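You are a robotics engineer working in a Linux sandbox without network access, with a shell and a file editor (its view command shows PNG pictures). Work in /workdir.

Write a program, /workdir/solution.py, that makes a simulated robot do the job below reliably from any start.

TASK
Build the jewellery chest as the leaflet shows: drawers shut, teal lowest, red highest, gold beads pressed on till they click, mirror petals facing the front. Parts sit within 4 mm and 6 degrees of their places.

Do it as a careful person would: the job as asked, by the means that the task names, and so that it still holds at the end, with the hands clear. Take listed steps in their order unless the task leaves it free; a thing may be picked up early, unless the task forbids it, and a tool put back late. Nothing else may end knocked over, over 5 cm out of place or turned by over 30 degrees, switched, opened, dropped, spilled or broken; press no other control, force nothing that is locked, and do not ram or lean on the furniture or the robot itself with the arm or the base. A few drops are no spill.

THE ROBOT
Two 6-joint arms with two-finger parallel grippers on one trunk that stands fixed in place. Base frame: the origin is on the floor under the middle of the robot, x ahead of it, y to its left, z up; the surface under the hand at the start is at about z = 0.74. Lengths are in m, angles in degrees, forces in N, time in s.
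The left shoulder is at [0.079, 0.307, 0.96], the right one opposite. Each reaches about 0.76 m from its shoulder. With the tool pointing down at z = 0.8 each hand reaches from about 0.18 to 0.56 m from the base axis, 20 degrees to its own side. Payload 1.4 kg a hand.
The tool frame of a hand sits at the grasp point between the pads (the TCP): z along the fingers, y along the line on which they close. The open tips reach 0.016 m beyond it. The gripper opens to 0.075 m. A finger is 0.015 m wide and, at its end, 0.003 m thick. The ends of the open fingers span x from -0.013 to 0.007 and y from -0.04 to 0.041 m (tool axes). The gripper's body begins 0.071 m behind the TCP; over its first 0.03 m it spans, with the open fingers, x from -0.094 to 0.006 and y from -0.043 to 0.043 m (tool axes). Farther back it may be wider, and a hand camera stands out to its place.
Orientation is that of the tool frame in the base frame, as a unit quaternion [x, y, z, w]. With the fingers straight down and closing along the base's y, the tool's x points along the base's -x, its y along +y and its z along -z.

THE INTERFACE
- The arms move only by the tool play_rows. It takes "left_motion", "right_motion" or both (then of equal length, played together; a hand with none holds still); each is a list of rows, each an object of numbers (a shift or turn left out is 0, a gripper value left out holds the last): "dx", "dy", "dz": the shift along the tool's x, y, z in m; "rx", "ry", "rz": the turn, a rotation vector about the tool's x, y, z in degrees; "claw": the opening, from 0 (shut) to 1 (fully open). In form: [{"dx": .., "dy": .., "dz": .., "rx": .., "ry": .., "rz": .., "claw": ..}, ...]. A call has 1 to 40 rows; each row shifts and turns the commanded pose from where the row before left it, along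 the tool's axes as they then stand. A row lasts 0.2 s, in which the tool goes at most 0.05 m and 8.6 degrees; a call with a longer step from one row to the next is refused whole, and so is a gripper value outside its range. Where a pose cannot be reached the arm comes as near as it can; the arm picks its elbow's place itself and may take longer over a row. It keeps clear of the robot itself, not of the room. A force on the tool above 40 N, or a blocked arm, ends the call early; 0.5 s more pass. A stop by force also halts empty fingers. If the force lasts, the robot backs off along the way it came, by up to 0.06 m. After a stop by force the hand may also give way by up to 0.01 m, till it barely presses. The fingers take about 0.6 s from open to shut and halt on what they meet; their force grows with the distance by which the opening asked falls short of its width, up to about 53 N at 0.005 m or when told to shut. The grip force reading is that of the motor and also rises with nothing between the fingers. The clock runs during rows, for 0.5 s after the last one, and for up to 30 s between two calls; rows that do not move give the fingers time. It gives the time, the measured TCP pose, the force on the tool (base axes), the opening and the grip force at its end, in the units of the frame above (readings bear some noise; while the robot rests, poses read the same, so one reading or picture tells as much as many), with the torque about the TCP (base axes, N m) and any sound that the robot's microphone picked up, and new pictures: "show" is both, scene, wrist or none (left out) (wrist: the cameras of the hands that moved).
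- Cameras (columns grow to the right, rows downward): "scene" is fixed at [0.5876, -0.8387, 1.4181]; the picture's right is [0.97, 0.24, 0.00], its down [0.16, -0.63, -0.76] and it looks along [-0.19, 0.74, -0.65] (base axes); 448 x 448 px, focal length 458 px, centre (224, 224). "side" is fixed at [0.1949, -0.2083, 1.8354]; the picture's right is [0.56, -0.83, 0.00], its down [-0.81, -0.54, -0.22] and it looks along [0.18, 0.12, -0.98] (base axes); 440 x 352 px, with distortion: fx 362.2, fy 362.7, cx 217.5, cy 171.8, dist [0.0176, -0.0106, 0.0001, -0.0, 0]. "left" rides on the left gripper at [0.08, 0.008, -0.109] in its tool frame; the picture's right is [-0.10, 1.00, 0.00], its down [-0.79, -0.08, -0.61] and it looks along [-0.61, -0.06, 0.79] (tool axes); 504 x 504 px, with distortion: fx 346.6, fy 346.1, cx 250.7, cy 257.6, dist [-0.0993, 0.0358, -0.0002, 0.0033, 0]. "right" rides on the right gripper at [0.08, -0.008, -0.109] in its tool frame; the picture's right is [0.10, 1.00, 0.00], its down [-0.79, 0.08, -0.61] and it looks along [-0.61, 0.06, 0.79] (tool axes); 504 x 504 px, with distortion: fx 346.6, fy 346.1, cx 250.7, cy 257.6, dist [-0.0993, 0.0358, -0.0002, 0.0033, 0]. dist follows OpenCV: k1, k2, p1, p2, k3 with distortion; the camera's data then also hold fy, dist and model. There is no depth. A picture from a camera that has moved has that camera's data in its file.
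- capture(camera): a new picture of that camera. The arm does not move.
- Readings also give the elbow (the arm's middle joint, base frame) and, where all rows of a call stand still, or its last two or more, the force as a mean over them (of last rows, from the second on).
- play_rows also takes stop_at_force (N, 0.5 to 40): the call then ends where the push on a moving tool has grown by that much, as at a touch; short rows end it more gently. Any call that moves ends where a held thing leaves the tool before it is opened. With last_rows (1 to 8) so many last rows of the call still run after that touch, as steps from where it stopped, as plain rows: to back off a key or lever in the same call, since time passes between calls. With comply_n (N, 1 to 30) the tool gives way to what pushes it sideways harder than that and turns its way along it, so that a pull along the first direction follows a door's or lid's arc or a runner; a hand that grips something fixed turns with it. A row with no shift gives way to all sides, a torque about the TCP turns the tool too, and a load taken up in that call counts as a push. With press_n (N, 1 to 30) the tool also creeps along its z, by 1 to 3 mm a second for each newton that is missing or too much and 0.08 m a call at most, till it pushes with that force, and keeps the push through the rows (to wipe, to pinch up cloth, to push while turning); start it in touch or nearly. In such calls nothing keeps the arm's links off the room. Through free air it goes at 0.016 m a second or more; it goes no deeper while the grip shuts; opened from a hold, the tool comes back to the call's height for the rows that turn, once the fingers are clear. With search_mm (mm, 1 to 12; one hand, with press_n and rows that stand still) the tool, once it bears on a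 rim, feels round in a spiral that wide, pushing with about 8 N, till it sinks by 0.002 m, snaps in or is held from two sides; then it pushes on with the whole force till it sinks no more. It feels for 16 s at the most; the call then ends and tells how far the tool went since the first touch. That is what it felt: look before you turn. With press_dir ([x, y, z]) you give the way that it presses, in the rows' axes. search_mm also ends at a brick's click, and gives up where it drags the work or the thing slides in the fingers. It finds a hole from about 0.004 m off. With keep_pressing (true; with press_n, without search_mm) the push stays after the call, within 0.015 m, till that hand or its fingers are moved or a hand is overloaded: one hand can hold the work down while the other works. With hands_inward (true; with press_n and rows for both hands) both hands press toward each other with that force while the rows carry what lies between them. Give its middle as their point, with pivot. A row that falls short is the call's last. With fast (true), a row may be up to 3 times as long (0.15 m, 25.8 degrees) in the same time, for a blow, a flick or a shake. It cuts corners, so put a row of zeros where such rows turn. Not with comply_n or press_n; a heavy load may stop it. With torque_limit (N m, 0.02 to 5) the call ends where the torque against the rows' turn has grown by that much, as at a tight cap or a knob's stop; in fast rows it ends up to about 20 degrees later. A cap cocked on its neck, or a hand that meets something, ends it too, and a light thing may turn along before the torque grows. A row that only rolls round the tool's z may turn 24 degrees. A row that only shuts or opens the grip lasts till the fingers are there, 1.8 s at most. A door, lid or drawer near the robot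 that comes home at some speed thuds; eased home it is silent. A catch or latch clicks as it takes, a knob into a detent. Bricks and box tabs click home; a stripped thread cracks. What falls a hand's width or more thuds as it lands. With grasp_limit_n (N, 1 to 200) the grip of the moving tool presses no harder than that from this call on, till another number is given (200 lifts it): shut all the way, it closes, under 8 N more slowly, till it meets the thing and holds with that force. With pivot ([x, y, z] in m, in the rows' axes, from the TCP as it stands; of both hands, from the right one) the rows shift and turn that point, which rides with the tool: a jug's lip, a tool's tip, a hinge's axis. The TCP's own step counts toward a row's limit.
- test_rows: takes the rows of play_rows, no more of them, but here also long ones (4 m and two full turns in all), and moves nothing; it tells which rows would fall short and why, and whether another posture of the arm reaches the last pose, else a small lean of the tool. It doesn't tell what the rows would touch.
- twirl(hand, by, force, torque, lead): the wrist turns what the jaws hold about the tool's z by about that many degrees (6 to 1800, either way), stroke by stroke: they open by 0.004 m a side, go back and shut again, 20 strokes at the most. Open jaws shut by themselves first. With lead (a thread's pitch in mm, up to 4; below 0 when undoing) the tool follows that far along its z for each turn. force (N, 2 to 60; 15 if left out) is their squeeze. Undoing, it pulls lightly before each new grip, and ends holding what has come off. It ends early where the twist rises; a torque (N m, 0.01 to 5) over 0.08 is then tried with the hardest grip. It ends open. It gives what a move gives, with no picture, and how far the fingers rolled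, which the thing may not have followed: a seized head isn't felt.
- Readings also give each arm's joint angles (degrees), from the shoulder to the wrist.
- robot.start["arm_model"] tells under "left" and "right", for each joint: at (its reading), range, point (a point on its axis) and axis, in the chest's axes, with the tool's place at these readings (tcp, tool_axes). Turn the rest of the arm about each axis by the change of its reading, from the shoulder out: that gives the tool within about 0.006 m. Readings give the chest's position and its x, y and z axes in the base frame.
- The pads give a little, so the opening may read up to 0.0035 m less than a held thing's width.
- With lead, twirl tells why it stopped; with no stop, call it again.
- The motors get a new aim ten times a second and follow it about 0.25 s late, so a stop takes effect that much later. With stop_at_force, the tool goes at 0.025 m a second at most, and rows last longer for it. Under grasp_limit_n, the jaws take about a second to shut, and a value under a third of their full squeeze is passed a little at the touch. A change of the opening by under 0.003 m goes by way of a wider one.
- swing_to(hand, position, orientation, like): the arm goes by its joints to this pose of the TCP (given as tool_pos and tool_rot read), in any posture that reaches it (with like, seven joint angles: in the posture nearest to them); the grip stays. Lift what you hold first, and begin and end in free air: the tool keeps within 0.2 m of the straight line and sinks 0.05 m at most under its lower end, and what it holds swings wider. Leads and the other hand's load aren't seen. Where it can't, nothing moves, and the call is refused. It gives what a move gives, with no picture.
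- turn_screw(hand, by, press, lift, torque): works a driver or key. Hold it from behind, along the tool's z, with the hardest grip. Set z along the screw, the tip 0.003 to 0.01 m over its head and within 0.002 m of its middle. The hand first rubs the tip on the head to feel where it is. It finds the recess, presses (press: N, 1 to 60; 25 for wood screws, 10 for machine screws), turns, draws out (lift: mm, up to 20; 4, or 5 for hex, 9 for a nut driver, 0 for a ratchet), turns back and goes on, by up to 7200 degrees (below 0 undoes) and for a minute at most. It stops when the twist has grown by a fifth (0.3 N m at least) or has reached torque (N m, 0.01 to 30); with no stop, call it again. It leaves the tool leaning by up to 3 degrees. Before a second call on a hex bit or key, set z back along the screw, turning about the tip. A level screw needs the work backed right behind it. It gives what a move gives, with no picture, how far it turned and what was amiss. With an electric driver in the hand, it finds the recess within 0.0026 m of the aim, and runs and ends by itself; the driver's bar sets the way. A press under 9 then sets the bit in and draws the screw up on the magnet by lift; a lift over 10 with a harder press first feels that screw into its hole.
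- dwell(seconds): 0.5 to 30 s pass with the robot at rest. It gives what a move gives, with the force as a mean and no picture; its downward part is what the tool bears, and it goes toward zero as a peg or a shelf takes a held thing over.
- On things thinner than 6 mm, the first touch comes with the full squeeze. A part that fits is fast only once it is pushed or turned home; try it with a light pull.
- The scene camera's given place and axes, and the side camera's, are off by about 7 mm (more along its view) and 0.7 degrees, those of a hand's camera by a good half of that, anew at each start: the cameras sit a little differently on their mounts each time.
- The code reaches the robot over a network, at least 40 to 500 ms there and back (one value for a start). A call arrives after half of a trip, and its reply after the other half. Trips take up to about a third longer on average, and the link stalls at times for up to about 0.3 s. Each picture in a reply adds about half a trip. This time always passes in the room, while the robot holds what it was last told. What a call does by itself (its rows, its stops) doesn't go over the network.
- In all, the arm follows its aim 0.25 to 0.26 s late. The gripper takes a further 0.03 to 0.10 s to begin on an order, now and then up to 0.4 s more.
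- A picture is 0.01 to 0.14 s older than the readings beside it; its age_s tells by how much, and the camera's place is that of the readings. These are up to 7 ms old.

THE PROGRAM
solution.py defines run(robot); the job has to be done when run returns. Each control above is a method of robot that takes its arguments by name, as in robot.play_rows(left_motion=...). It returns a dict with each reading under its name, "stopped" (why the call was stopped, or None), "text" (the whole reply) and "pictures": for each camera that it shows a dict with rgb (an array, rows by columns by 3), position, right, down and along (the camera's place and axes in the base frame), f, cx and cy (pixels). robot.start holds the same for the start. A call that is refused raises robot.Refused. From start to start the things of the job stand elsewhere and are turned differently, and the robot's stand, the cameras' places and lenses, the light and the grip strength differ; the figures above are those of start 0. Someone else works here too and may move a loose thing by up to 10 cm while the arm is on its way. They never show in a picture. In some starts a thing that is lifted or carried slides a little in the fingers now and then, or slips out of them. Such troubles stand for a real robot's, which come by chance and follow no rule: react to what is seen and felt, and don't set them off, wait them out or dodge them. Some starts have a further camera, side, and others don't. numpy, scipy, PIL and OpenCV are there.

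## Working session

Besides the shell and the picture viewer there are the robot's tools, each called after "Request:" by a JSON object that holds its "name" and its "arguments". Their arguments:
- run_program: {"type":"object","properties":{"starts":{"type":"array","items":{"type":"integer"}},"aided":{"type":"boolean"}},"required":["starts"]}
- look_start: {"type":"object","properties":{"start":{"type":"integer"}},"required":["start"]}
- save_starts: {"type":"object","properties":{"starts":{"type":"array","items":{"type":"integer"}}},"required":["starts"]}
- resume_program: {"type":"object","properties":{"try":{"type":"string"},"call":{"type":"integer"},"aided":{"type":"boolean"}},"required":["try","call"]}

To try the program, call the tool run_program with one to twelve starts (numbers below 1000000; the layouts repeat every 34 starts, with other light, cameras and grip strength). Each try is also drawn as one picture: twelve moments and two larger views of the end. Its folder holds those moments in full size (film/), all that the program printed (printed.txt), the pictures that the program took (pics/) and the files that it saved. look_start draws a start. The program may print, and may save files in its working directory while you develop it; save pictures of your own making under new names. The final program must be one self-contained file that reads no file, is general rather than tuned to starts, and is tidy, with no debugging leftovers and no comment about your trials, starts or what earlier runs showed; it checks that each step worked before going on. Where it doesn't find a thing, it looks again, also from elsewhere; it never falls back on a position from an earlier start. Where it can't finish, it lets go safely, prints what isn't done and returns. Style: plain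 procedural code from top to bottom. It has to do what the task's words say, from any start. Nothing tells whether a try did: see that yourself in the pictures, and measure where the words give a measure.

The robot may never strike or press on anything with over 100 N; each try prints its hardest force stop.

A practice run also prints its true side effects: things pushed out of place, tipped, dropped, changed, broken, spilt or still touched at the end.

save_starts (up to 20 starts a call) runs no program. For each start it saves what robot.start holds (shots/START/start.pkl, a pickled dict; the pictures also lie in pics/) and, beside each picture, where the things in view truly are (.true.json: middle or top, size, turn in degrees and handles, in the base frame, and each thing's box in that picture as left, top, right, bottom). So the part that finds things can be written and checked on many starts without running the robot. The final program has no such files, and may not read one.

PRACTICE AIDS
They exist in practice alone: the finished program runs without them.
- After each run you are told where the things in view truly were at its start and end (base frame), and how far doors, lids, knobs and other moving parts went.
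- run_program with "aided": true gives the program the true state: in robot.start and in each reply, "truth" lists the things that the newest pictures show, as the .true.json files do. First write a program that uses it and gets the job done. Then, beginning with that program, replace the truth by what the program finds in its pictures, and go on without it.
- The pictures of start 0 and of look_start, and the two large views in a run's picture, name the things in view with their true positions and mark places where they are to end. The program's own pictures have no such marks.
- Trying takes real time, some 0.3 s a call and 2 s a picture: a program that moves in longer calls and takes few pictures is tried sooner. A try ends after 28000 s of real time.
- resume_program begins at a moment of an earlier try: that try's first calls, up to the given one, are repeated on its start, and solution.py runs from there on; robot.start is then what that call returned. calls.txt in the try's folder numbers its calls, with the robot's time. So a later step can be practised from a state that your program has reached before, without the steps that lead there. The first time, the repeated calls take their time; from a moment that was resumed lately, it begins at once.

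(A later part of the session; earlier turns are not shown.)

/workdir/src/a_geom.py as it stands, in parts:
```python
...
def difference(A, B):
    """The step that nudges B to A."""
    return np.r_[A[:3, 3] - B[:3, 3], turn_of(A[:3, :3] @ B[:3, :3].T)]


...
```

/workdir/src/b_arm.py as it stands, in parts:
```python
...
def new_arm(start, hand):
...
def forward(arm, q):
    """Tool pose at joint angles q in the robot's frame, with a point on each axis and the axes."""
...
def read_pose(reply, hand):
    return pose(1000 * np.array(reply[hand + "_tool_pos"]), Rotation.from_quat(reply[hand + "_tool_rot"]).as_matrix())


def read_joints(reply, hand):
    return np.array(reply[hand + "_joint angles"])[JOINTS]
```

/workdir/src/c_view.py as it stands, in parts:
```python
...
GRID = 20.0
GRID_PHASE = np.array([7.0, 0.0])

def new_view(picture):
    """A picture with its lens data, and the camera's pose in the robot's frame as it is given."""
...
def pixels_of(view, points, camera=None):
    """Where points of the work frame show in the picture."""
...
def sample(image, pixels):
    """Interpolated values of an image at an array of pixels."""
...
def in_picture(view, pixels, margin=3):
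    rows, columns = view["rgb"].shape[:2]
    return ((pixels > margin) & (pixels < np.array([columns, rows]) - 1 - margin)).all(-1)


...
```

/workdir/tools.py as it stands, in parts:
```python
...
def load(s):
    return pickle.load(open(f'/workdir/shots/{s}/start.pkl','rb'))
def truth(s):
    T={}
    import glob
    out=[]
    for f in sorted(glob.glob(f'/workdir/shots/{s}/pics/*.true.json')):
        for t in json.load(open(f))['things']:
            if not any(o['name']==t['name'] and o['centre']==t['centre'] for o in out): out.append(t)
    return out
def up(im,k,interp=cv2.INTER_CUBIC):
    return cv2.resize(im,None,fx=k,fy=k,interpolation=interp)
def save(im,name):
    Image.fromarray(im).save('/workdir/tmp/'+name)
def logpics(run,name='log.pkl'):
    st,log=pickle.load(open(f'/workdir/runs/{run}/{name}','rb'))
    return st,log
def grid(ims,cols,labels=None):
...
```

```bash
cd /workdir; cat dev.py tools.py tmp/cal0.py xlib.py solution.py
```

```text
import sys,glob; sys.path.insert(0,'/workdir')
from tools import *
for _f in sorted(glob.glob('/workdir/src/*.py')): exec(compile(open(_f).read(),_f,'exec'),globals())
np.set_printoptions(suppress=True,precision=2,linewidth=200)
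def rect(view,origin,u,v,nu,nv,res=.25,tick=10):
    "image with rows along -v, columns along u; nu=(min,max)"
    U,V=np.meshgrid(np.arange(nu[0],nu[1],res),np.arange(nv[1],nv[0],-res))
    P=np.array(origin,float)+U[...,None]*np.array(u)+V[...,None]*np.array(v)
    q=pixels_of(view,P).astype(np.float32)
    im=cv2.remap(view['rgb'],q[...,0],q[...,1],cv2.INTER_CUBIC)
    im=(255*(im/255.)**.75).astype(np.uint8)
    for a in range(int(np.ceil(nu[0]/tick))*tick,int(nu[1]),tick):
        c=int(round((a-nu[0])/res)); cv2.putText(im,str(a),(c-8,12),0,.35,(255,0,0))
        for b in range(int(np.ceil(nv[0]/tick))*tick,int(nv[1]),tick):
            r=int(round((nv[1]-b)/res)); cv2.drawMarker(im,(c,r),(255,0,0),cv2.MARKER_CROSS,4)
    for b in range(int(np.ceil(nv[0]/tick))*tick,int(nv[1]),tick): cv2.putText(im,str(b),(0,int(round((nv[1]-b)/res))+4),0,.35,(255,0,0))
    return im
import pickle, json, numpy as np, cv2
from PIL import Image
def load(s):
    return pickle.load(open(f'/workdir/shots/{s}/start.pkl','rb'))
def truth(s):
    T={}
    import glob
    out=[]
    for f in sorted(glob.glob(f'/workdir/shots/{s}/pics/*.true.json')):
        for t in json.load(open(f))['things']:
            if not any(o['name']==t['name'] and o['centre']==t['centre'] for o in out): out.append(t)
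    return out
def up(im,k,interp=cv2.INTER_CUBIC):
    return cv2.resize(im,None,fx=k,fy=k,interpolation=interp)
def save(im,name):
    Image.fromarray(im).save('/workdir/tmp/'+name)
def logpics(run,name='log.pkl'):
    st,log=pickle.load(open(f'/workdir/runs/{run}/{name}','rb'))
    return st,log
def grid(ims,cols,labels=None):
    ims=[np.ascontiguousarray(i) for i in ims]
    h=max(i.shape[0] for i in ims); w=max(i.shape[1] for i in ims)
    out=np.zeros((h*((len(ims)+cols-1)//cols),w*cols,3),np.uint8)
    for k,i in enumerate(ims):
        i=i.copy()
        if labels is not None: cv2.putText(i,str(labels[k]),(5,20),0,0.6,(255,0,0),2)
        out[k//cols*h:k//cols*h+i.shape[0],k%cols*w:k%cols*w+i.shape[1]]=i
    return out
exec(open('/workdir/dev.py').read())
st,log=logpics('006_start0'); st4,log4=logpics('004_start0')
V={}
for h in HANDS:
    a=new_arm(st,h); a['board']=pose([503,-150,748])
    a['camera']=inverse(read_pose(st,h))@new_view(st['pictures'][h])['given']; print(a['camera'])
    a['doubt']=np.diag(a['spread']**2)
    for name,L in (('c',log[:72]),('v',log4)):
      for i,l in enumerate(L):
        if l[0]!=h or h not in l[3]['pictures'] or 'claw' in l[1]: continue
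        v=new_view(l[3]['pictures'][h]); q=read_joints(l[3],h); T=v['given']@inverse(a['camera'])
        cam,A=true_tool(a,T,q,True); sd=np.sqrt(np.diag(A@a['doubt']@A.T))
        bad=q[2]<38 or (name=='v' and i in (2,29)) or (name=='c' and i in(59,60,39))
        f=grid_fit(v,*pale_lines(v),cam,(12,3) if bad or name=='v' else (max(2,sd[2]),max(.5,sd[3:].max())))
        if f is None: print(name,i,'none'); continue
        if name=='v' or i%4==0: print(name,i,difference(f[0],cam),sd if name=='c' else '')
        v['pose']=f[0]; v['gap']=1000*l[3][h+'_finger_gap']
        V[name,i]=v
        if name=='c' and not bad:
            a['sightings'].append((T,q,f[0],np.linalg.inv(np.linalg.inv(f[1])+np.diag([.8,.8,.5,.08,.08,.15])**2))); learn_errors(a)
    print(h,a['error'])
pickle.dump(V,open('tmp/V.pkl','wb'))
ims=[rect(V['v',i],(0,0,22),-Y,X,(-80,80),(-70,70),.4) for i in (0,4,5,12,16)]+[rect(V['v',30],(0,0,22),-Y,X,(-80,80),(-70,70),.4)]
save(grid(ims,3),'a.png')
import numpy as np, pickle, os
from kin import *
class X:
    def __init__(s,robot):
        s.robot=robot; st=robot.start; s.r=st; s.log=[]
        s.cmd={h:s.meas(h) for h in('left','right')}
    def meas(s,h): return np.array(s.r[h+'_tool_pos']),Rot.from_quat(s.r[h+'_tool_rot']).as_matrix()
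    def rep(s,h,tag=''):
        p,R=s.cmd[h]; r=s.r; pm,Rm=s.meas(h)
        print(len(s.log)-1,tag,h,'t',r['t'],'cmd',p.round(4),'err',((pm-p)*1000).round(1),np.degrees(Rot.from_matrix(Rm@R.T).as_rotvec()).round(1),'F',r[h+'_contact_force'],'gap',r[h+'_finger_gap'],'q',r[h+'_joint angles'],r['stopped'],[l for l in r['text'].split('\n') if not l.startswith(('left_','right_','t:','chest','left joints','right joints'))])
    def go(s,h,p,R,show='wrist',claw=None,v=0.03,tag='',still=2,**kw):
        p0,R0=s.cmd[h]; p=np.array(p,float)
        w=Rot.from_matrix(R0.T@R).as_rotvec()
        n=int(max(1,np.ceil(np.linalg.norm(p-p0)/v),np.ceil(np.degrees(np.linalg.norm(w))/7)))
        rows=[]
        for i in range(n):
            d=(R0@rv(w*i/n)).T@(p-p0)/n; a=np.degrees(w/n)
            rows.append(dict(dx=d[0],dy=d[1],dz=d[2],rx=a[0],ry=a[1],rz=a[2]))
            if claw is not None: rows[-1]['claw']=claw
        rows+= [{}]*still
        s.r=s.robot.play_rows(**{h+'_motion':rows},show=show,**kw)
        s.cmd[h]=(p,R)
        s.log.append((h,tag,s.cmd[h],s.r)); s.rep(h,tag)
        if s.r['stopped'] or 'short' in s.r['text']: s.cmd[h]=s.meas(h)
        return s.r
    def dump(s,name='log.pkl'):
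        pickle.dump((s.robot.start,s.log),open(name,'wb'))
import sys,time; sys.path.insert(0,'/workdir')
from xlib import *
from vis0 import *
np.set_printoptions(suppress=True,precision=1,linewidth=200)
def run(robot):
    x=X(robot); go=x.go; st=robot.start
    _,log=pickle.load(open('/workdir/runs/006_start0/log.pkl','rb'))
    h='left'; x.rep=lambda *a:None
    def show(tag,r,pic=None):
        s=f"{tag} {r.get('t')} {r.get(h+'_joint angles')} {(np.array(r[h+'_tool_pos'])-x.cmd[h][0])*1000 if 't' in r else ''}"
        if pic is not None:
            c0,R0,K,_=cam_of(pic); c,Rc,inf=gridpose(pic,(.01,.01))
            s+=f" | cam {c0*1000} {(c-c0)*1000} {np.degrees(Rot.from_matrix(Rc@R0.T).as_rotvec())}"
        print(s)
    go(h,*log[38][2],show='none')
    for mode in (0,1,2):
        go(h,*log[56][2],show='none')
        for i in (57,60):
            if mode==0:
                r=go(h,*log[i][2],still=0,show='none'); show(f'{i} move',r)
                for k in range(3): r=robot.play_rows(left_motion=[{}]); show('  zero',r)
            if mode==1:
                r=go(h,*log[i][2],still=4,show='wrist'); show(f'{i} move',r,r['pictures'][h])
                for k in range(3): r=robot.capture(camera=h); show('  cap',r,r['pictures'][h])
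            if mode==2:
                r=go(h,*log[i][2],still=4,show='wrist',v=.012); show(f'{i} slow',r,r['pictures'][h])
                r=robot.dwell(seconds=.5); show('  dwell',r)
                r=robot.capture(camera=h); show('  cap',r,r['pictures'][h])
```

View /workdir/tmp/s0_scene.png

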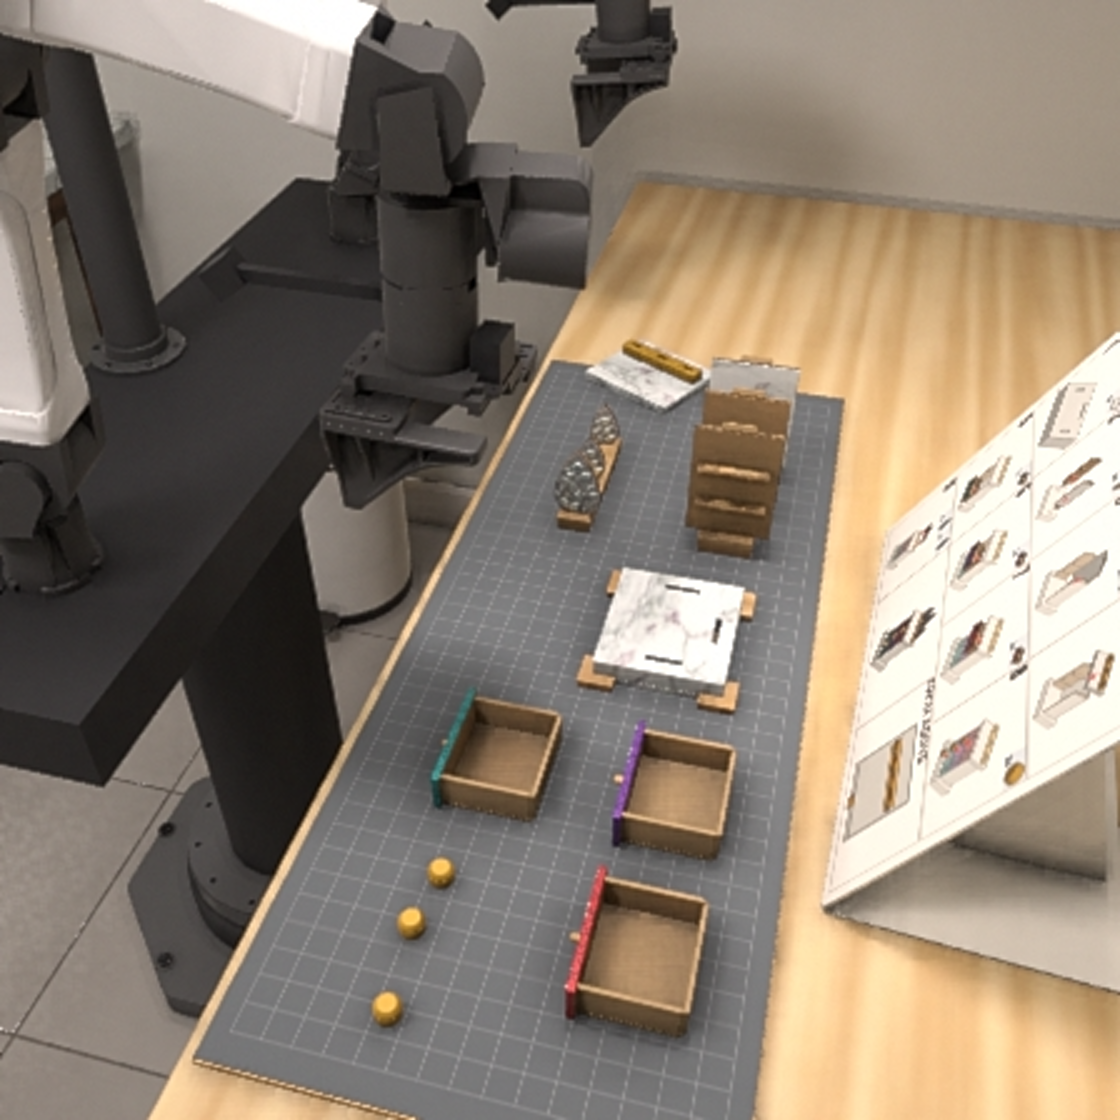

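```bash
cd /workdir; python -c "
exec(open('dev.py').read())
st4,log4=logpics('004_start0')
ims=[];lab=[]
for i,l in enumerate(log4):
    if l[0] in l[3]['pictures']:
        ims.append(up(l[3]['pictures'][l[0]]['rgb'],.5,cv2.INTER_AREA)); lab.append(f'{i}')
save(grid(ims,8,lab),'a.png')
for t in truth(0): print(t)
"
```

```text
{'name': 'chest side panel', 'centre': [0.53, -0.018, 0.816], 'size': [0.076, 0.012, 0.13], 'yaw': 0.0, 'tilt': 0, 'foot_top_z': [0.751, 0.881]}
{'name': 'chest side panel', 'centre': [0.53, 0.04, 0.816], 'size': [0.076, 0.012, 0.13], 'yaw': 0.0, 'tilt': 0, 'foot_top_z': [0.751, 0.881]}
{'name': 'chest back panel', 'centre': [0.53, 0.101, 0.816], 'size': [0.081, 0.005, 0.13], 'yaw': 0.0, 'tilt': 0, 'foot_top_z': [0.751, 0.881], 'box': [-12, 261, 24, 366]}
{'name': 'marble chest top', 'centre': [0.409, 0.253, 0.759], 'size': [0.11, 0.094, 0.022], 'yaw': -28.0, 'tilt': 0, 'foot_top_z': [0.748, 0.77], 'box': [44, 129, 154, 248]}
{'name': 'teal chest drawer', 'centre': [0.403, -0.315, 0.765], 'size': [0.09, 0.033, 0.081], 'yaw': -90.0, 'tilt': 90, 'foot_top_z': [0.748, 0.781]}
{'name': 'purple chest drawer', 'centre': [0.533, -0.315, 0.765], 'size': [0.09, 0.033, 0.081], 'yaw': -90.0, 'tilt': 90, 'foot_top_z': [0.748, 0.781]}
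{'name': 'red chest drawer', 'centre': [0.533, -0.445, 0.765], 'size': [0.09, 0.033, 0.081], 'yaw': -90.0, 'tilt': 90, 'foot_top_z': [0.748, 0.781]}
{'name': 'tall crest petal', 'centre': [0.391, -0.016, 0.791], 'size': [0.043, 0.007, 0.08], 'yaw': 0.0, 'tilt': 1, 'foot_top_z': [0.75, 0.831]}
{'name': 'short crest petal', 'centre': [0.39, 0.042, 0.779], 'size': [0.028, 0.007, 0.056], 'yaw': 0.0, 'tilt': 0, 'foot_top_z': [0.751, 0.807]}
{'name': 'short crest petal', 'centre': [0.39, 0.1, 0.779], 'size': [0.028, 0.007, 0.056], 'yaw': 0.0, 'tilt': 0, 'foot_top_z': [0.751, 0.807]}
{'name': 'gold drawer bead', 'centre': [0.395, -0.415, 0.755], 'size': [0.018, 0.018, 0.015], 'yaw': -90.0, 'tilt': 0, 'foot_top_z': [0.748, 0.763]}
{'name': 'gold drawer bead', 'centre': [0.389, -0.456, 0.755], 'size': [0.018, 0.018, 0.015], 'yaw': -72.0, 'tilt': 0, 'foot_top_z': [0.748, 0.763]}
{'name': 'gold drawer bead', 'centre': [0.395, -0.515, 0.755], 'size': [0.018, 0.018, 0.015], 'yaw': -90.0, 'tilt': 0, 'foot_top_z': [0.748, 0.763]}
{'name': 'grey project board', 'centre': [0.455, -0.15, 0.753], 'size': [0.84, 0.33, 0.026], 'yaw': -90.0, 'tilt': 0, 'foot_top_z': [0.74, 0.766], 'box': [-12, 73, 135, 317]}
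{'name': 'marble chest plinth', 'centre': [0.503, -0.15, 0.759], 'size': [0.116, 0.104, 0.022], 'yaw': -90.0, 'tilt': 0, 'foot_top_z': [0.748, 0.77]}
```

View /workdir/tmp/a.png

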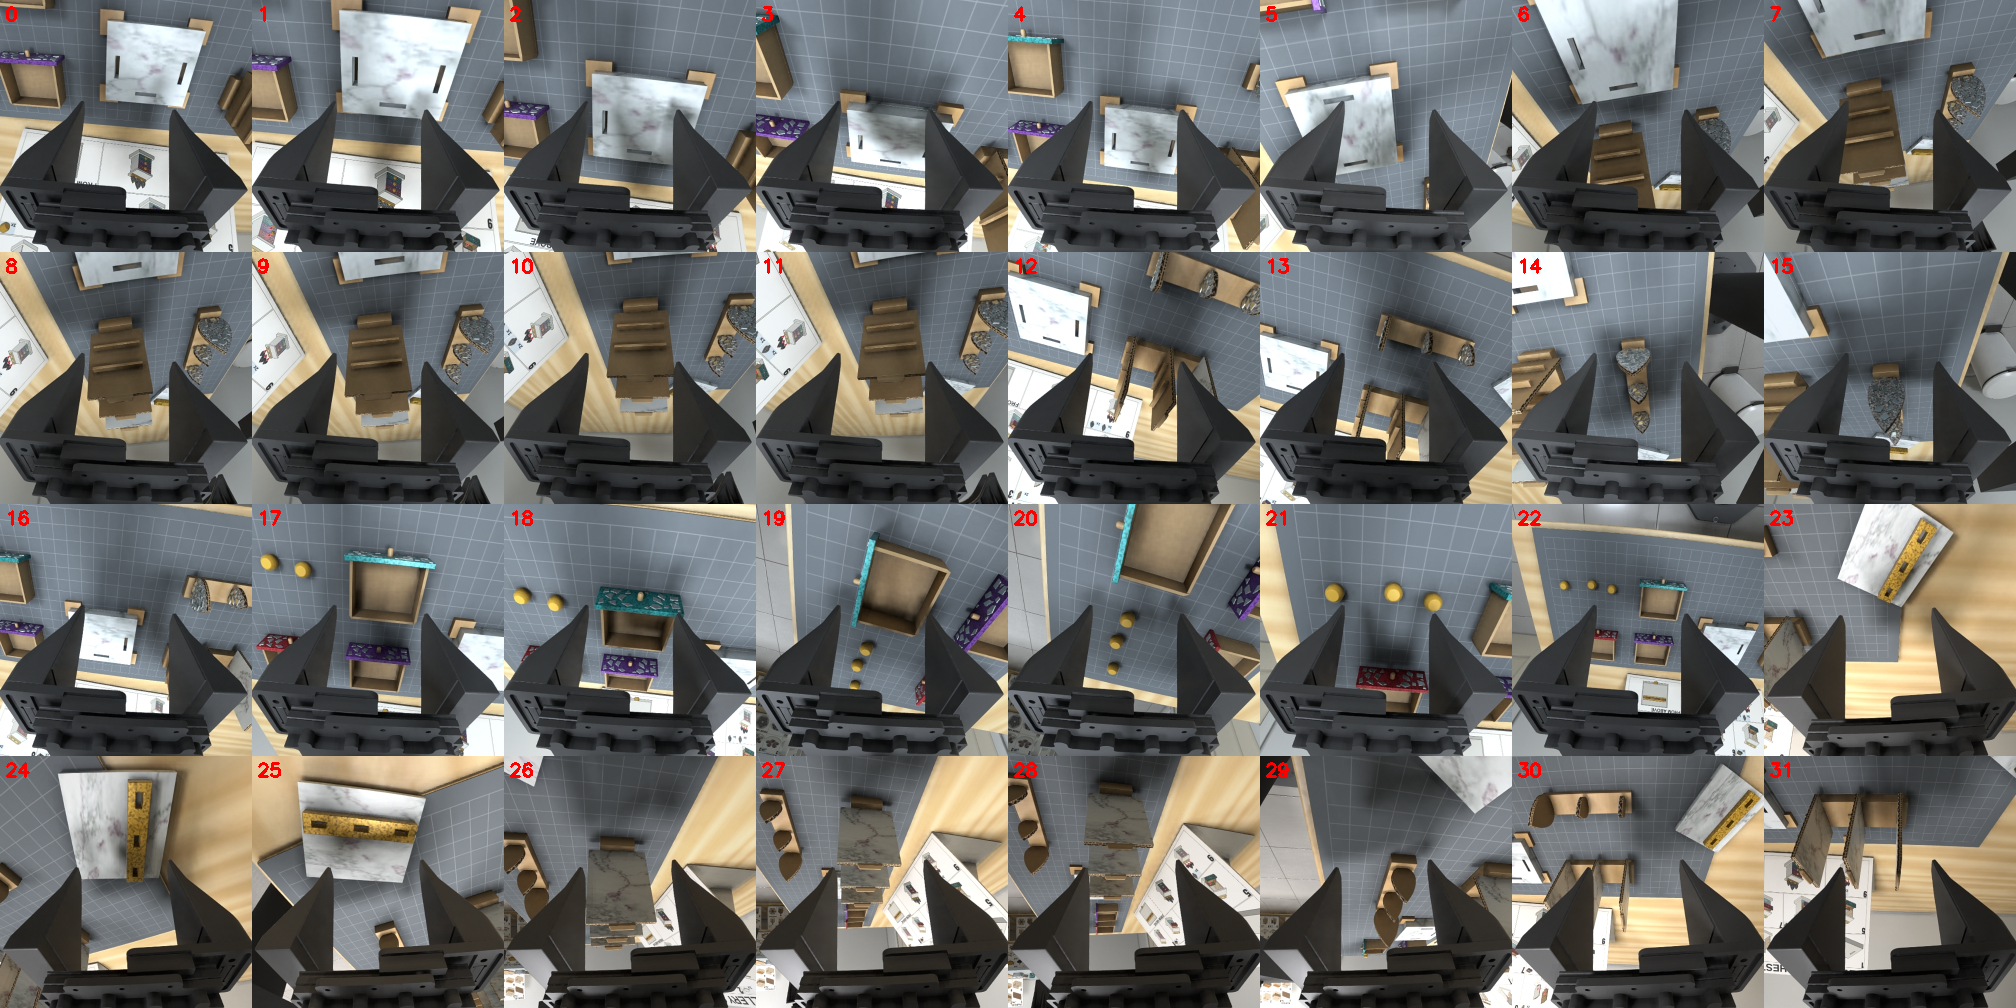

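```bash
cd /workdir; sed -i 's/GRID_PHASE = np.array(\[7.0, 0.0\])/GRID_PHASE = np.array([2.0, 0.0])/' src/c_view.py
cat > tmp/t6.py <<'E'
exec(open('/workdir/dev.py').read())
ims=[];lab=[]
for s in range(0,34):
    st=load(s); v=new_view(st['pictures']['scene']); v['pose']=v['given']
    pl=[t for t in truth(s) if 'plinth' in t['name']][0]['centre']
    bd=[t for t in truth(s) if 'board' in t['name']][0]
    U,W=np.meshgrid(np.arange(700,-700,-4.),np.arange(850,200,-4.))
    P=np.dstack([U*0+W,U,U*0+748]); q=pixels_of(v,P)
    im=sample(v['rgb'],q)*in_picture(v,q)[...,None]
    im=np.ascontiguousarray(im.astype(np.uint8))
    cv2.drawMarker(im,(int((700-pl[1]*1000)/4),int((850-pl[0]*1000)/4)),(255,0,0),cv2.MARKER_CROSS,8)
    ims.append(im); lab.append(s)
    print(s,pl,bd['yaw'],end=' | ')
save(grid(ims,5,lab),'a.png')
E
python tmp/t6.py
```

```text
0 [0.503, -0.15, 0.759] -90.0 | 1 [0.453, -0.1, 0.759] -90.0 | 2 [0.503, -0.1, 0.759] -90.0 | 3 [0.503, -0.1, 0.759] -90.0 | 4 [0.553, -0.15, 0.759] -90.0 | 5 [0.503, -0.1, 0.759] -90.0 | 6 [0.453, -0.15, 0.759] -90.0 | 7 [0.503, -0.05, 0.759] -90.0 | 8 [0.503, -0.05, 0.759] -90.0 | 9 [0.503, -0.15, 0.759] -90.0 | 10 [0.553, 0.0, 0.759] -90.0 | 11 [0.503, -0.15, 0.759] -90.0 | Traceback (most recent call last):
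  File "/workdir/tmp/t6.py", line 5, in <module>
    pl=[t for t in truth(s) if 'plinth' in t['name']][0]['centre']
       ~~~~~~~~~~~~~~~~~~~~~~~~~~~~~~~~~~~~~~~~~~~~~~^^^
IndexError: list index out of range
```

View /workdir/tmp/a.png

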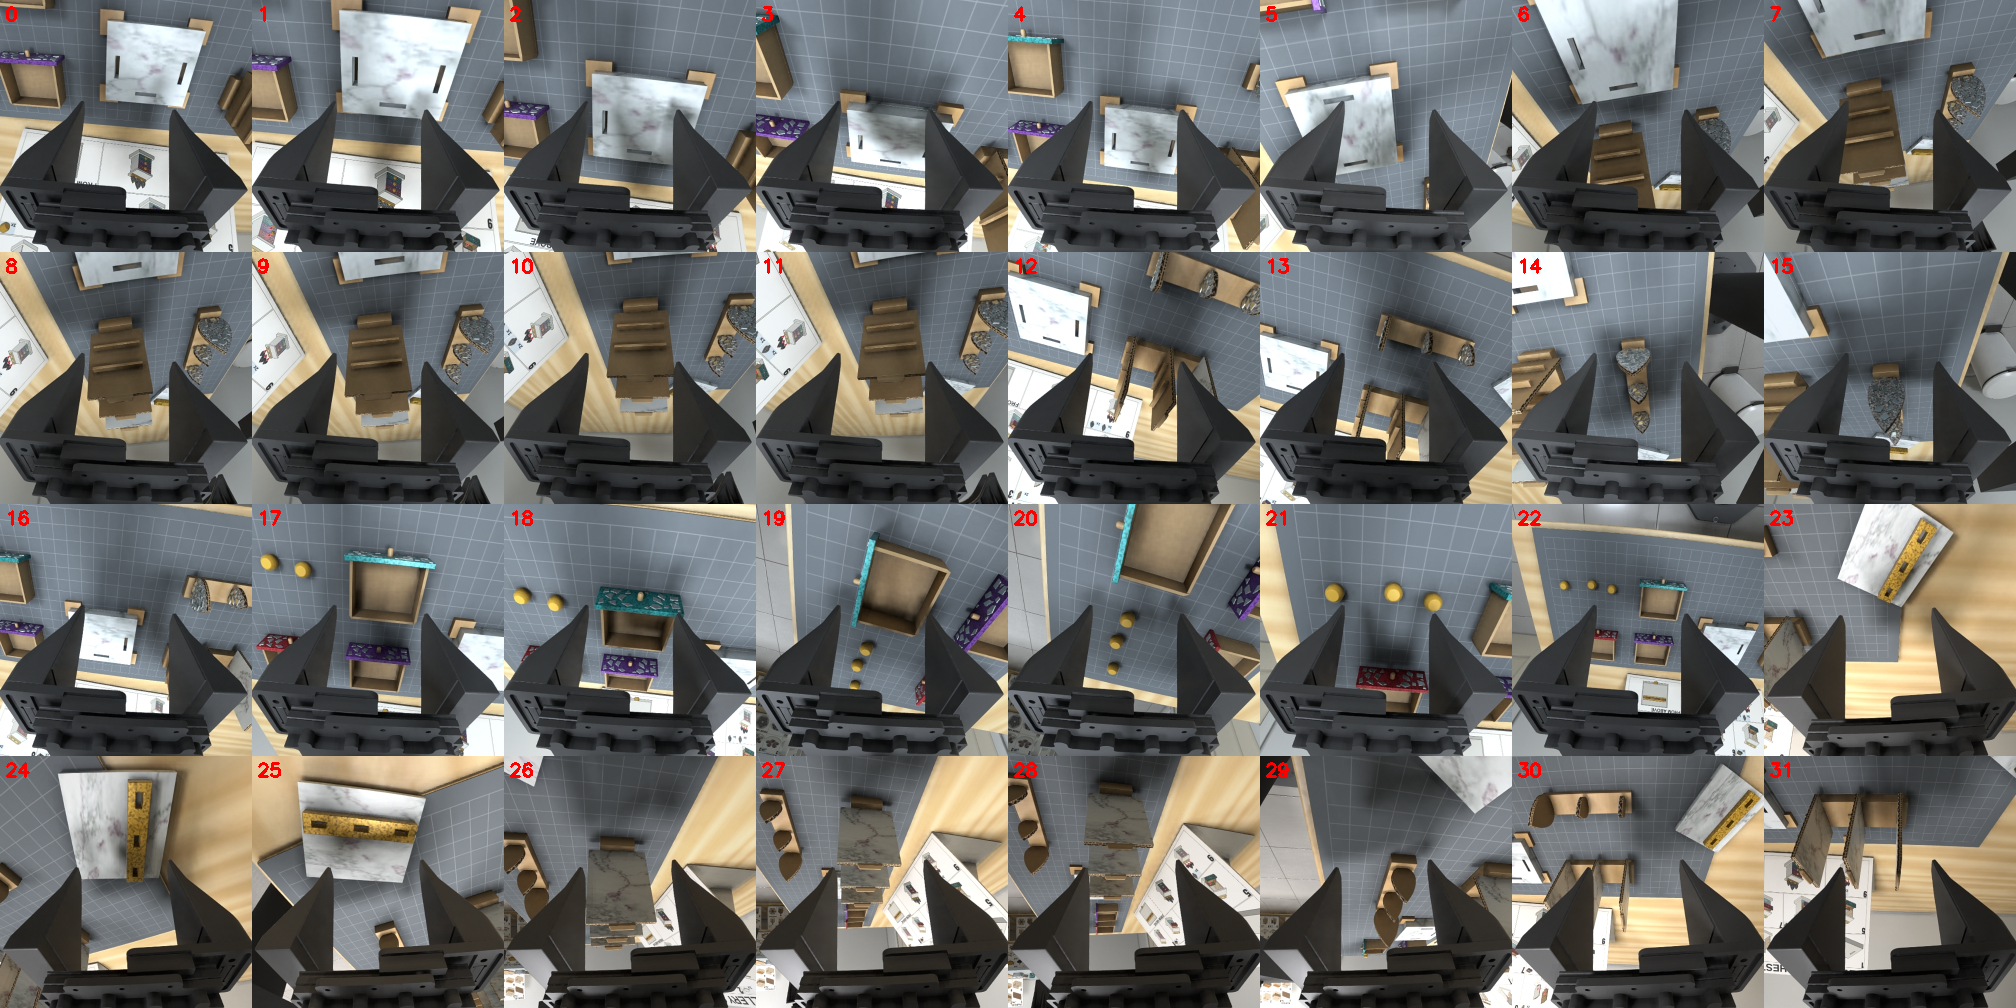

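```bash
cd /workdir; cat >> tools.py <<'E'
def origin(s):
    bd=[t for t in truth(s) if 'board' in t['name']][0]['centre']
    return np.array([bd[0]*1000+48,bd[1]*1000,748.])
E
cat > tmp/t6.py <<'E'
exec(open('/workdir/dev.py').read())
ims=[];lab=[]
for s in range(0,35):
    st=load(s); v=new_view(st['pictures']['scene']); v['pose']=v['given']
    pl=origin(s)
    U,W=np.meshgrid(np.arange(700,-700,-4.),np.arange(850,200,-4.))
    P=np.dstack([U*0+W,U,U*0+748]); q=pixels_of(v,P)
    im=sample(v['rgb'],q)*in_picture(v,q)[...,None]
    im=np.ascontiguousarray(im.astype(np.uint8))
    cv2.drawMarker(im,(int((700-pl[1])/4),int((850-pl[0])/4)),(255,0,0),cv2.MARKER_CROSS,8)
    ims.append(im); lab.append(s)
    print(s,pl[:2],end=' | ')
save(grid(ims,5,lab),'b.png')
E
python tmp/t6.py
```

```text
0 [ 503. -150.] | 1 [ 453. -100.] | 2 [ 503. -100.] | 3 [ 503. -100.] | 4 [ 553. -150.] | 5 [ 503. -100.] | 6 [ 453. -150.] | 7 [503. -50.] | 8 [503. -50.] | 9 [ 503. -150.] | 10 [553.   0.] | 11 [ 503. -150.] | Traceback (most recent call last):
  File "/workdir/tmp/t6.py", line 5, in <module>
    pl=origin(s)
  File "/workdir/tools.py", line 30, in origin
    bd=[t for t in truth(s) if 'board' in t['name']][0]['centre']
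       ~~~~~~~~~~~~~~~~~~~~~~~~~~~~~~~~~~~~~~~~~~~~~^^^
IndexError: list index out of range
```

View /workdir/tmp/b.png

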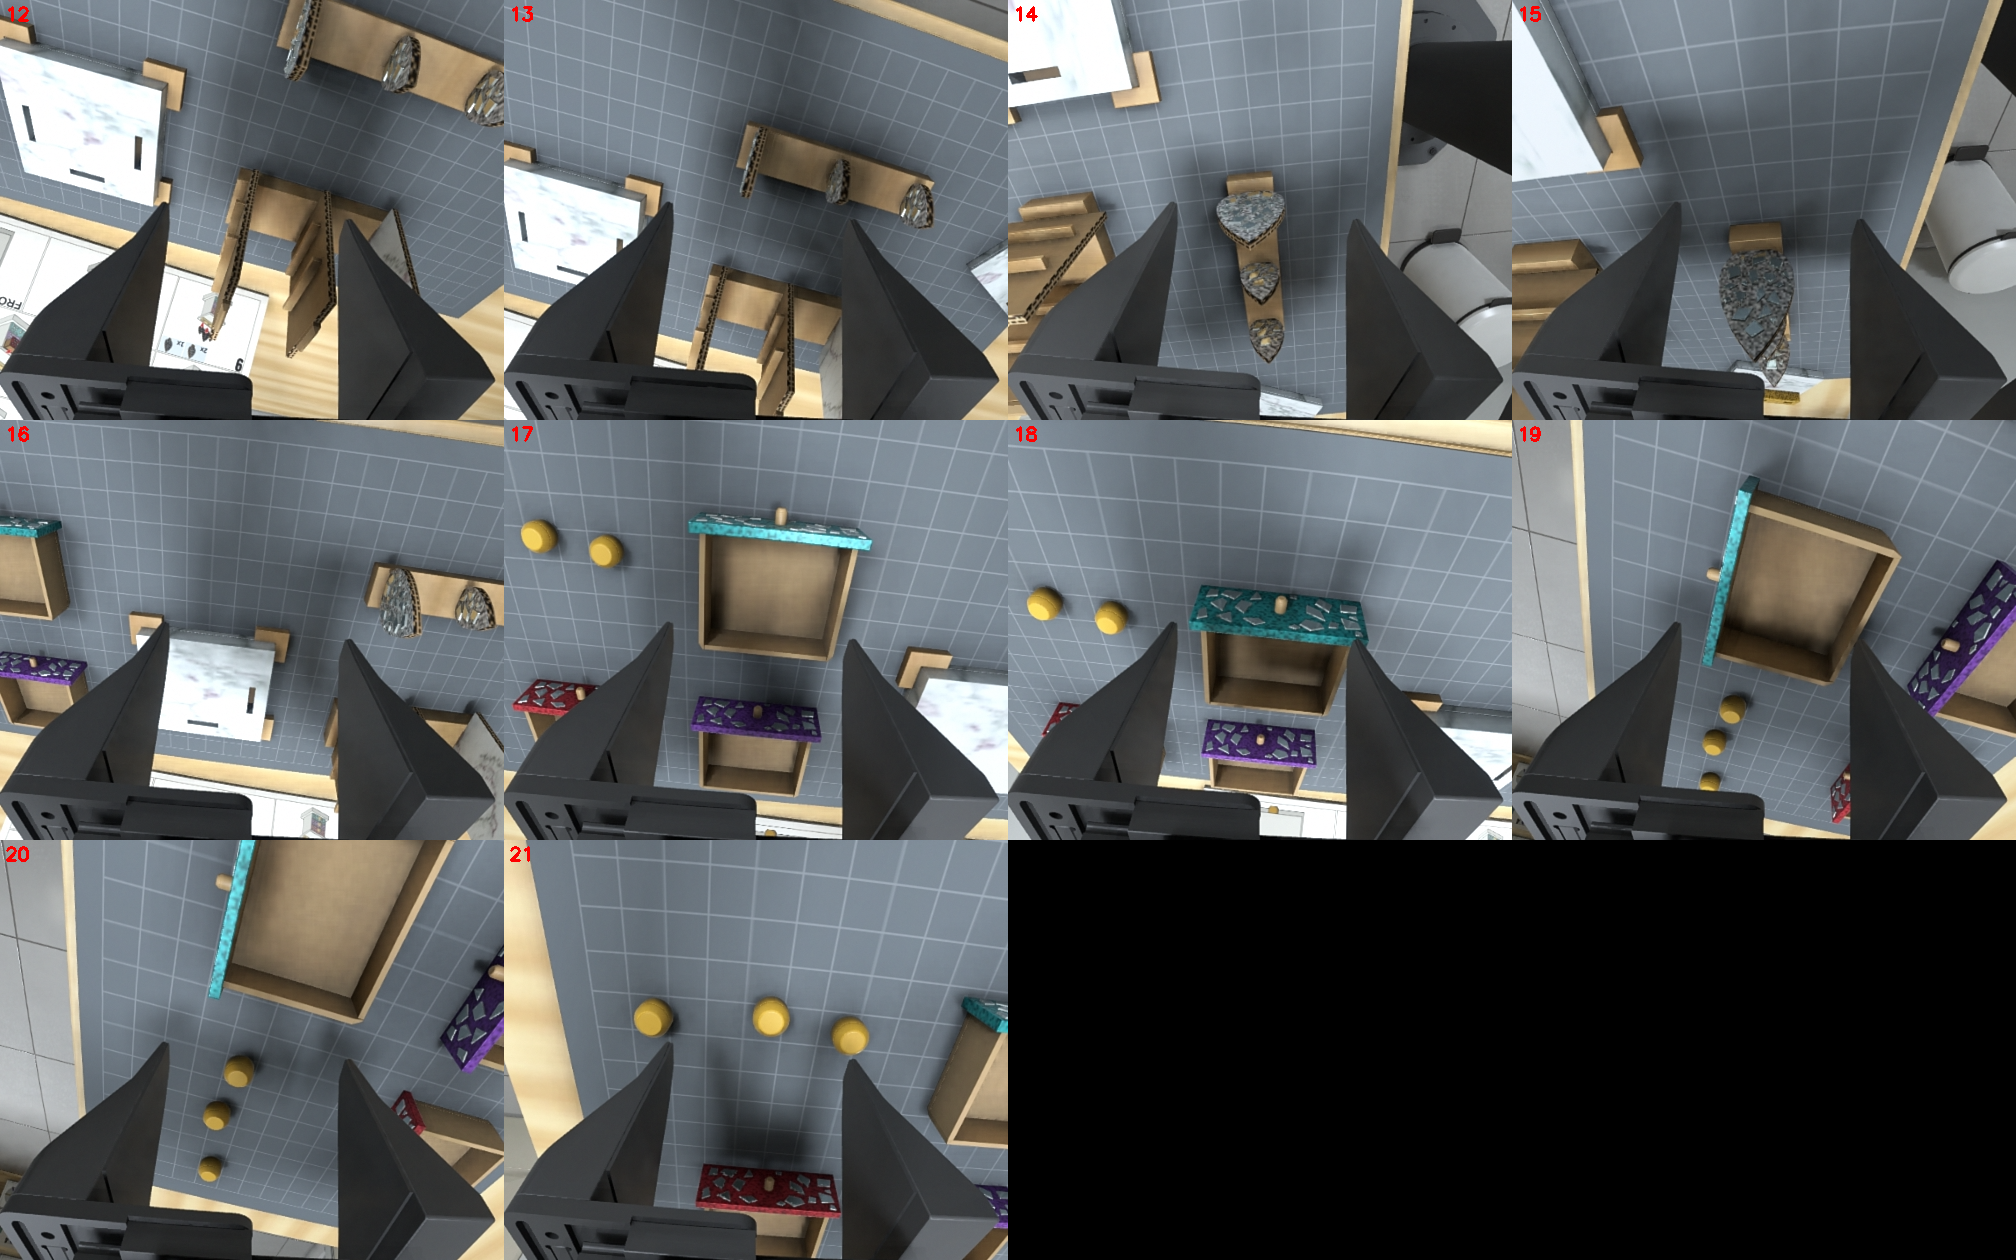

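```bash
cd /workdir; python - <<'E'
import re
s=open('tools.py').read()
s=s[:s.index('def origin')]+'''def origin(s):
    T={t['name']:np.array(t['centre'])*1000 for t in truth(s)}
    for n,o in (('grey project board',(-48,0)),('marble chest plinth',(0,0)),('chest back panel',(27,251)),('purple chest drawer',(30,-165)),('teal chest drawer',(-100,-165))):
        if n in T: return np.r_[T[n][:2]-o,748.]
'''
open('tools.py','w').write(s)
E
rm tmp/a.png tmp/b.png tmp/c.png; python tmp/t6.py
```

```text
0 [ 503. -150.] | 1 [ 453. -100.] | 2 [ 503. -100.] | 3 [ 503. -100.] | 4 [ 553. -150.] | 5 [ 503. -100.] | 6 [ 453. -150.] | 7 [503. -50.] | 8 [503. -50.] | 9 [ 503. -150.] | 10 [553.   0.] | 11 [ 503. -150.] | 12 [553. 100.] | 13 [503. -50.] | 14 [503. -50.] | 15 [ 503. -100.] | 16 [503. -50.] | 17 [503.   0.] | 18 [503.   0.] | 19 [ 453. -150.] | 20 [ 503. -100.] | 21 [503. -50.] | 22 [503.   0.] | 23 [553. -50.] | 24 [503.  50.] | 25 [503.   0.] | 26 [503. -50.] | 27 [ 453. -100.] | 28 [ 553. -150.] | 29 [503. -50.] | 30 [ 453. -100.] | 31 [ 453. -150.] | 32 [ 453. -100.] | 33 [ 453. -100.] | 34 [ 503. -150.] | 
```

View /workdir/tmp/b.png

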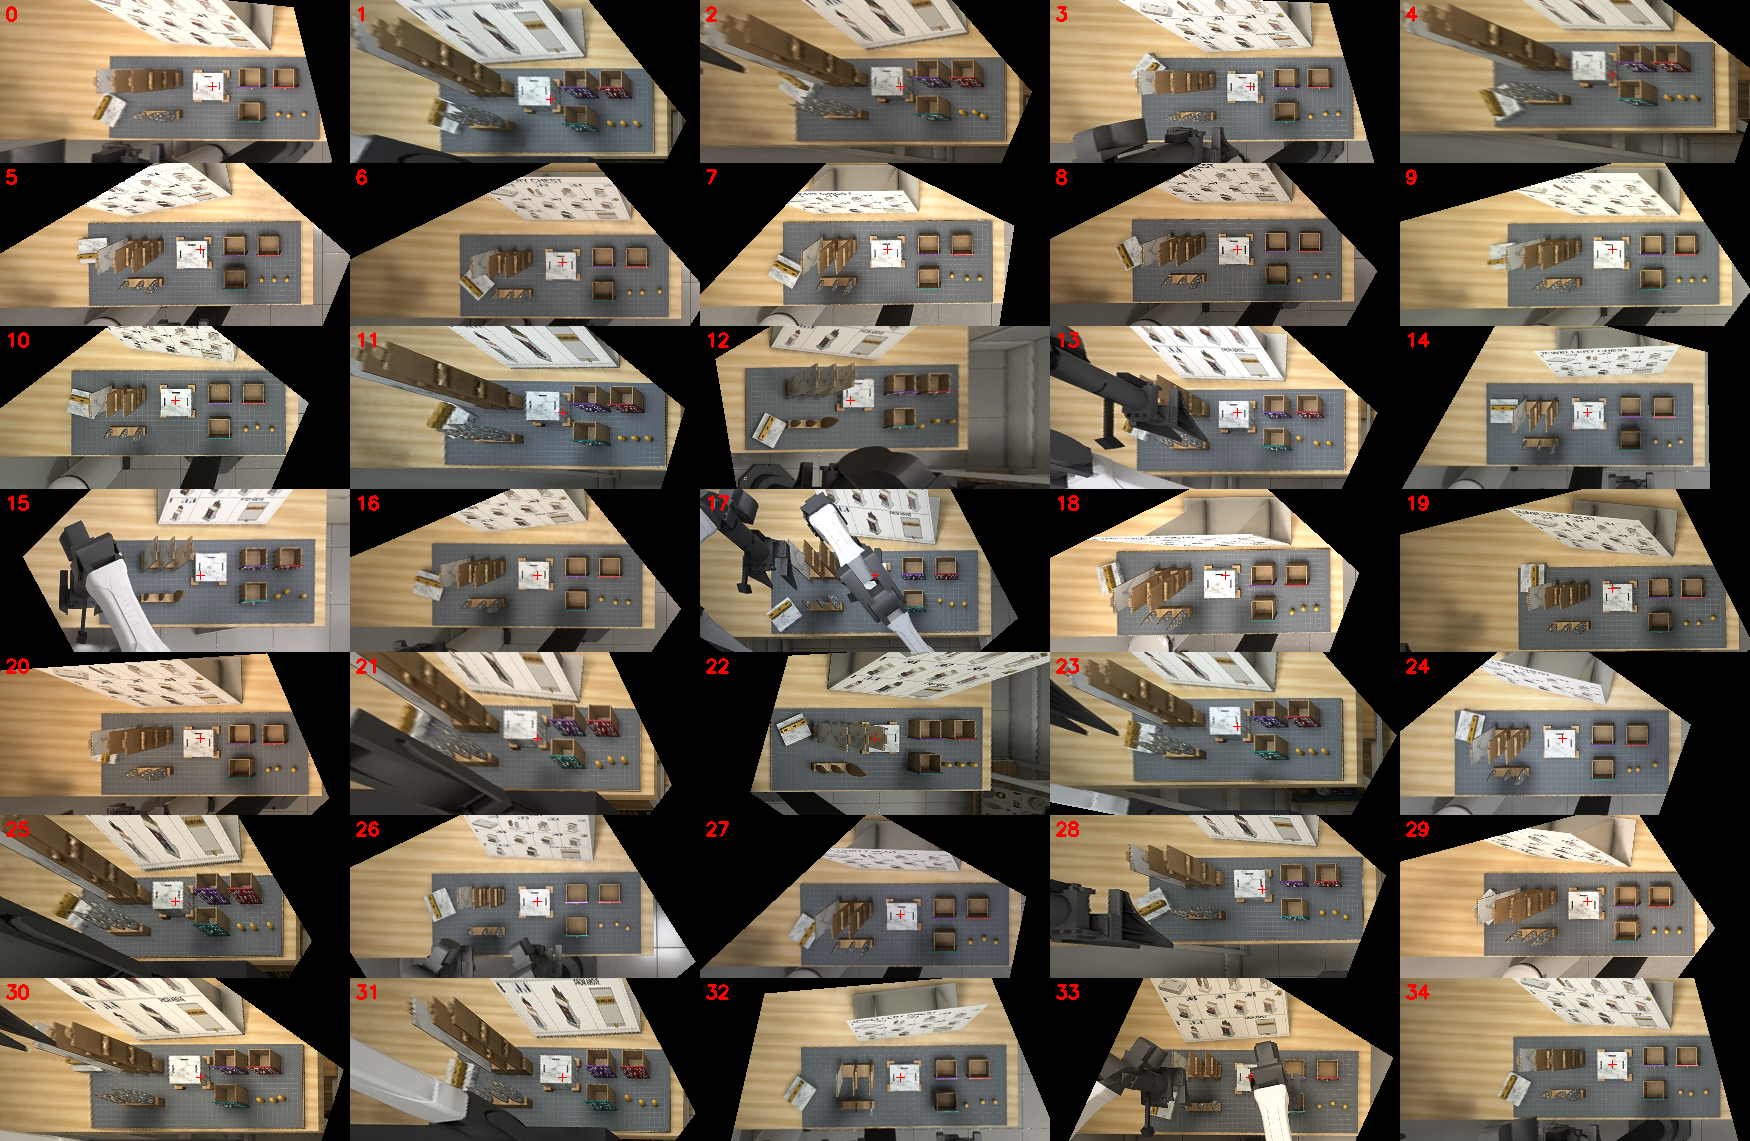

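```bash
cd /workdir; python -c "
exec(open('dev.py').read())
np.set_printoptions(precision=3)
for s in (0,5):
  st=load(s)
  for h in HANDS:
    a=new_arm(st,h); T,p,ax=forward(a,[0,0,90,0,90,0]); print(s,h); print(np.c_[p,ax,a['range']]); print(T)
    print(difference(forward(a,read_joints(st,h))[0],read_pose(st,h)))
print(st['arm_model']['left'])
"
```

```text
0 left
[[  59.88   300.024  919.2      0.       0.      -1.    -148.     173.   ]
 [  79.838  299.985  960.1     -0.       1.       0.     -88.     118.   ]
 [  79.85   300.013 1224.062   -0.       1.      -0.       2.     175.   ]
 [ 324.905  300.146 1284.127   -0.       1.      -0.     -88.      88.   ]
 [ 398.911  300.141 1323.604   -0.       0.       1.       2.     178.   ]
 [ 434.212  300.193 1284.089   -1.      -0.      -0.    -118.     118.   ]]
[[   0.      -0.       1.     565.193]
 [  -0.       1.       0.     300.205]
 [  -1.      -0.       0.    1240.105]
 [   0.       0.       0.       1.   ]]
[ 0.091 -0.005 -0.004  0.026 -0.009  0.086]
0 right
[[  60.12  -299.976  919.2      0.       0.       1.    -148.     173.   ]
 [  80.111 -299.981  960.1     -0.       1.       0.     -88.     118.   ]
 [  80.146 -299.974 1224.087   -0.       1.       0.       2.     175.   ]
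 [ 325.11  -299.881 1284.137   -0.       1.       0.     -88.      88.   ]
 [ 399.131 -299.859 1323.608    0.       0.      -1.       2.     178.   ]
 [ 434.412 -299.846 1284.169    1.       0.       0.    -118.     118.   ]]
[[   0.      -0.       1.     565.419]
 [  -0.       1.       0.    -299.748]
 [  -1.      -0.       0.    1240.18 ]
 [   0.       0.       0.       1.   ]]
[-0.1   -0.229  0.029  0.003  0.099 -0.084]
5 left
[[  60.2    299.9    919.1      0.       0.      -1.    -148.     173.   ]
 [  80.203  299.832  960.       0.       1.       0.     -88.     118.   ]
 [  80.185  299.841 1223.996    0.       1.       0.       2.     175.   ]
 [ 325.243  299.855 1283.973    0.       1.       0.     -88.      88.   ]
 [ 399.184  299.899 1323.432   -0.       0.       1.       2.     178.   ]
 [ 434.45   299.882 1283.918   -1.       0.      -0.    -118.     118.   ]]
[[   0.       0.       1.     565.552]
 [  -0.       1.      -0.     299.836]
 [  -1.      -0.       0.    1239.987]
 [   0.       0.       0.       1.   ]]
[ 0.444 -0.132  0.036 -0.071  0.062 -0.024]
5 right
[[  60.2   -300.1    919.1      0.       0.       1.    -148.     173.   ]
 [  80.168 -300.063  960.      -0.       1.       0.     -88.     118.   ]
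 [  80.252 -300.064 1223.99    -0.       1.      -0.       2.     175.   ]
 [ 325.232 -300.025 1284.014   -0.       1.      -0.     -88.      88.   ]
 [ 399.205 -300.038 1323.472   -0.      -0.      -1.       2.     178.   ]
 [ 434.532 -300.059 1284.014    1.       0.      -0.    -118.     118.   ]]
[[   0.      -0.       1.     565.506]
 [   0.       1.       0.    -300.061]
 [  -1.       0.       0.    1240.031]
 [   0.       0.       0.       1.   ]]
[-0.215 -0.096  0.038  0.043  0.047 -0.112]
{'at': [-24.71, 5.46, 0.0, 101.61, 72.44, 90.72, -24.54], 'range': [[-148.0, 173.0], [-88.0, 118.0], [0.0, 0.0], [2.0, 175.0], [-88.0, 88.0], [2.0, 178.0], [-118.0, 118.0]], 'point': [[0.06, 0.3, -0.0409], [0.0782, 0.3083, 0.0], [0.0782, 0.3083, 0.0], [0.101, 0.3188, 0.2628], [0.3298, 0.4241, 0.2482], [0.3662, 0.4409, 0.1746], [0.3304, 0.4249, 0.139]], 'axis': [[0.0, 0.0, -1.0], [-0.418, 0.9085, 0.0], [0.0, 0.0, 0.0], [-0.418, 0.9085, 0.0], [-0.418, 0.9085, 0.0], [0.9084, 0.418, 0.0086], [-0.0026, -0.015, 0.9999]], 'slides': [False, False, False, False, False, False, False], 'tcp': [0.2868, 0.4267, 0.0078], 'tool_axes': [[-1.0, -0.003, -0.0026], [-0.0031, 0.9999, 0.015], [0.0026, 0.015, -0.9999]]}
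```

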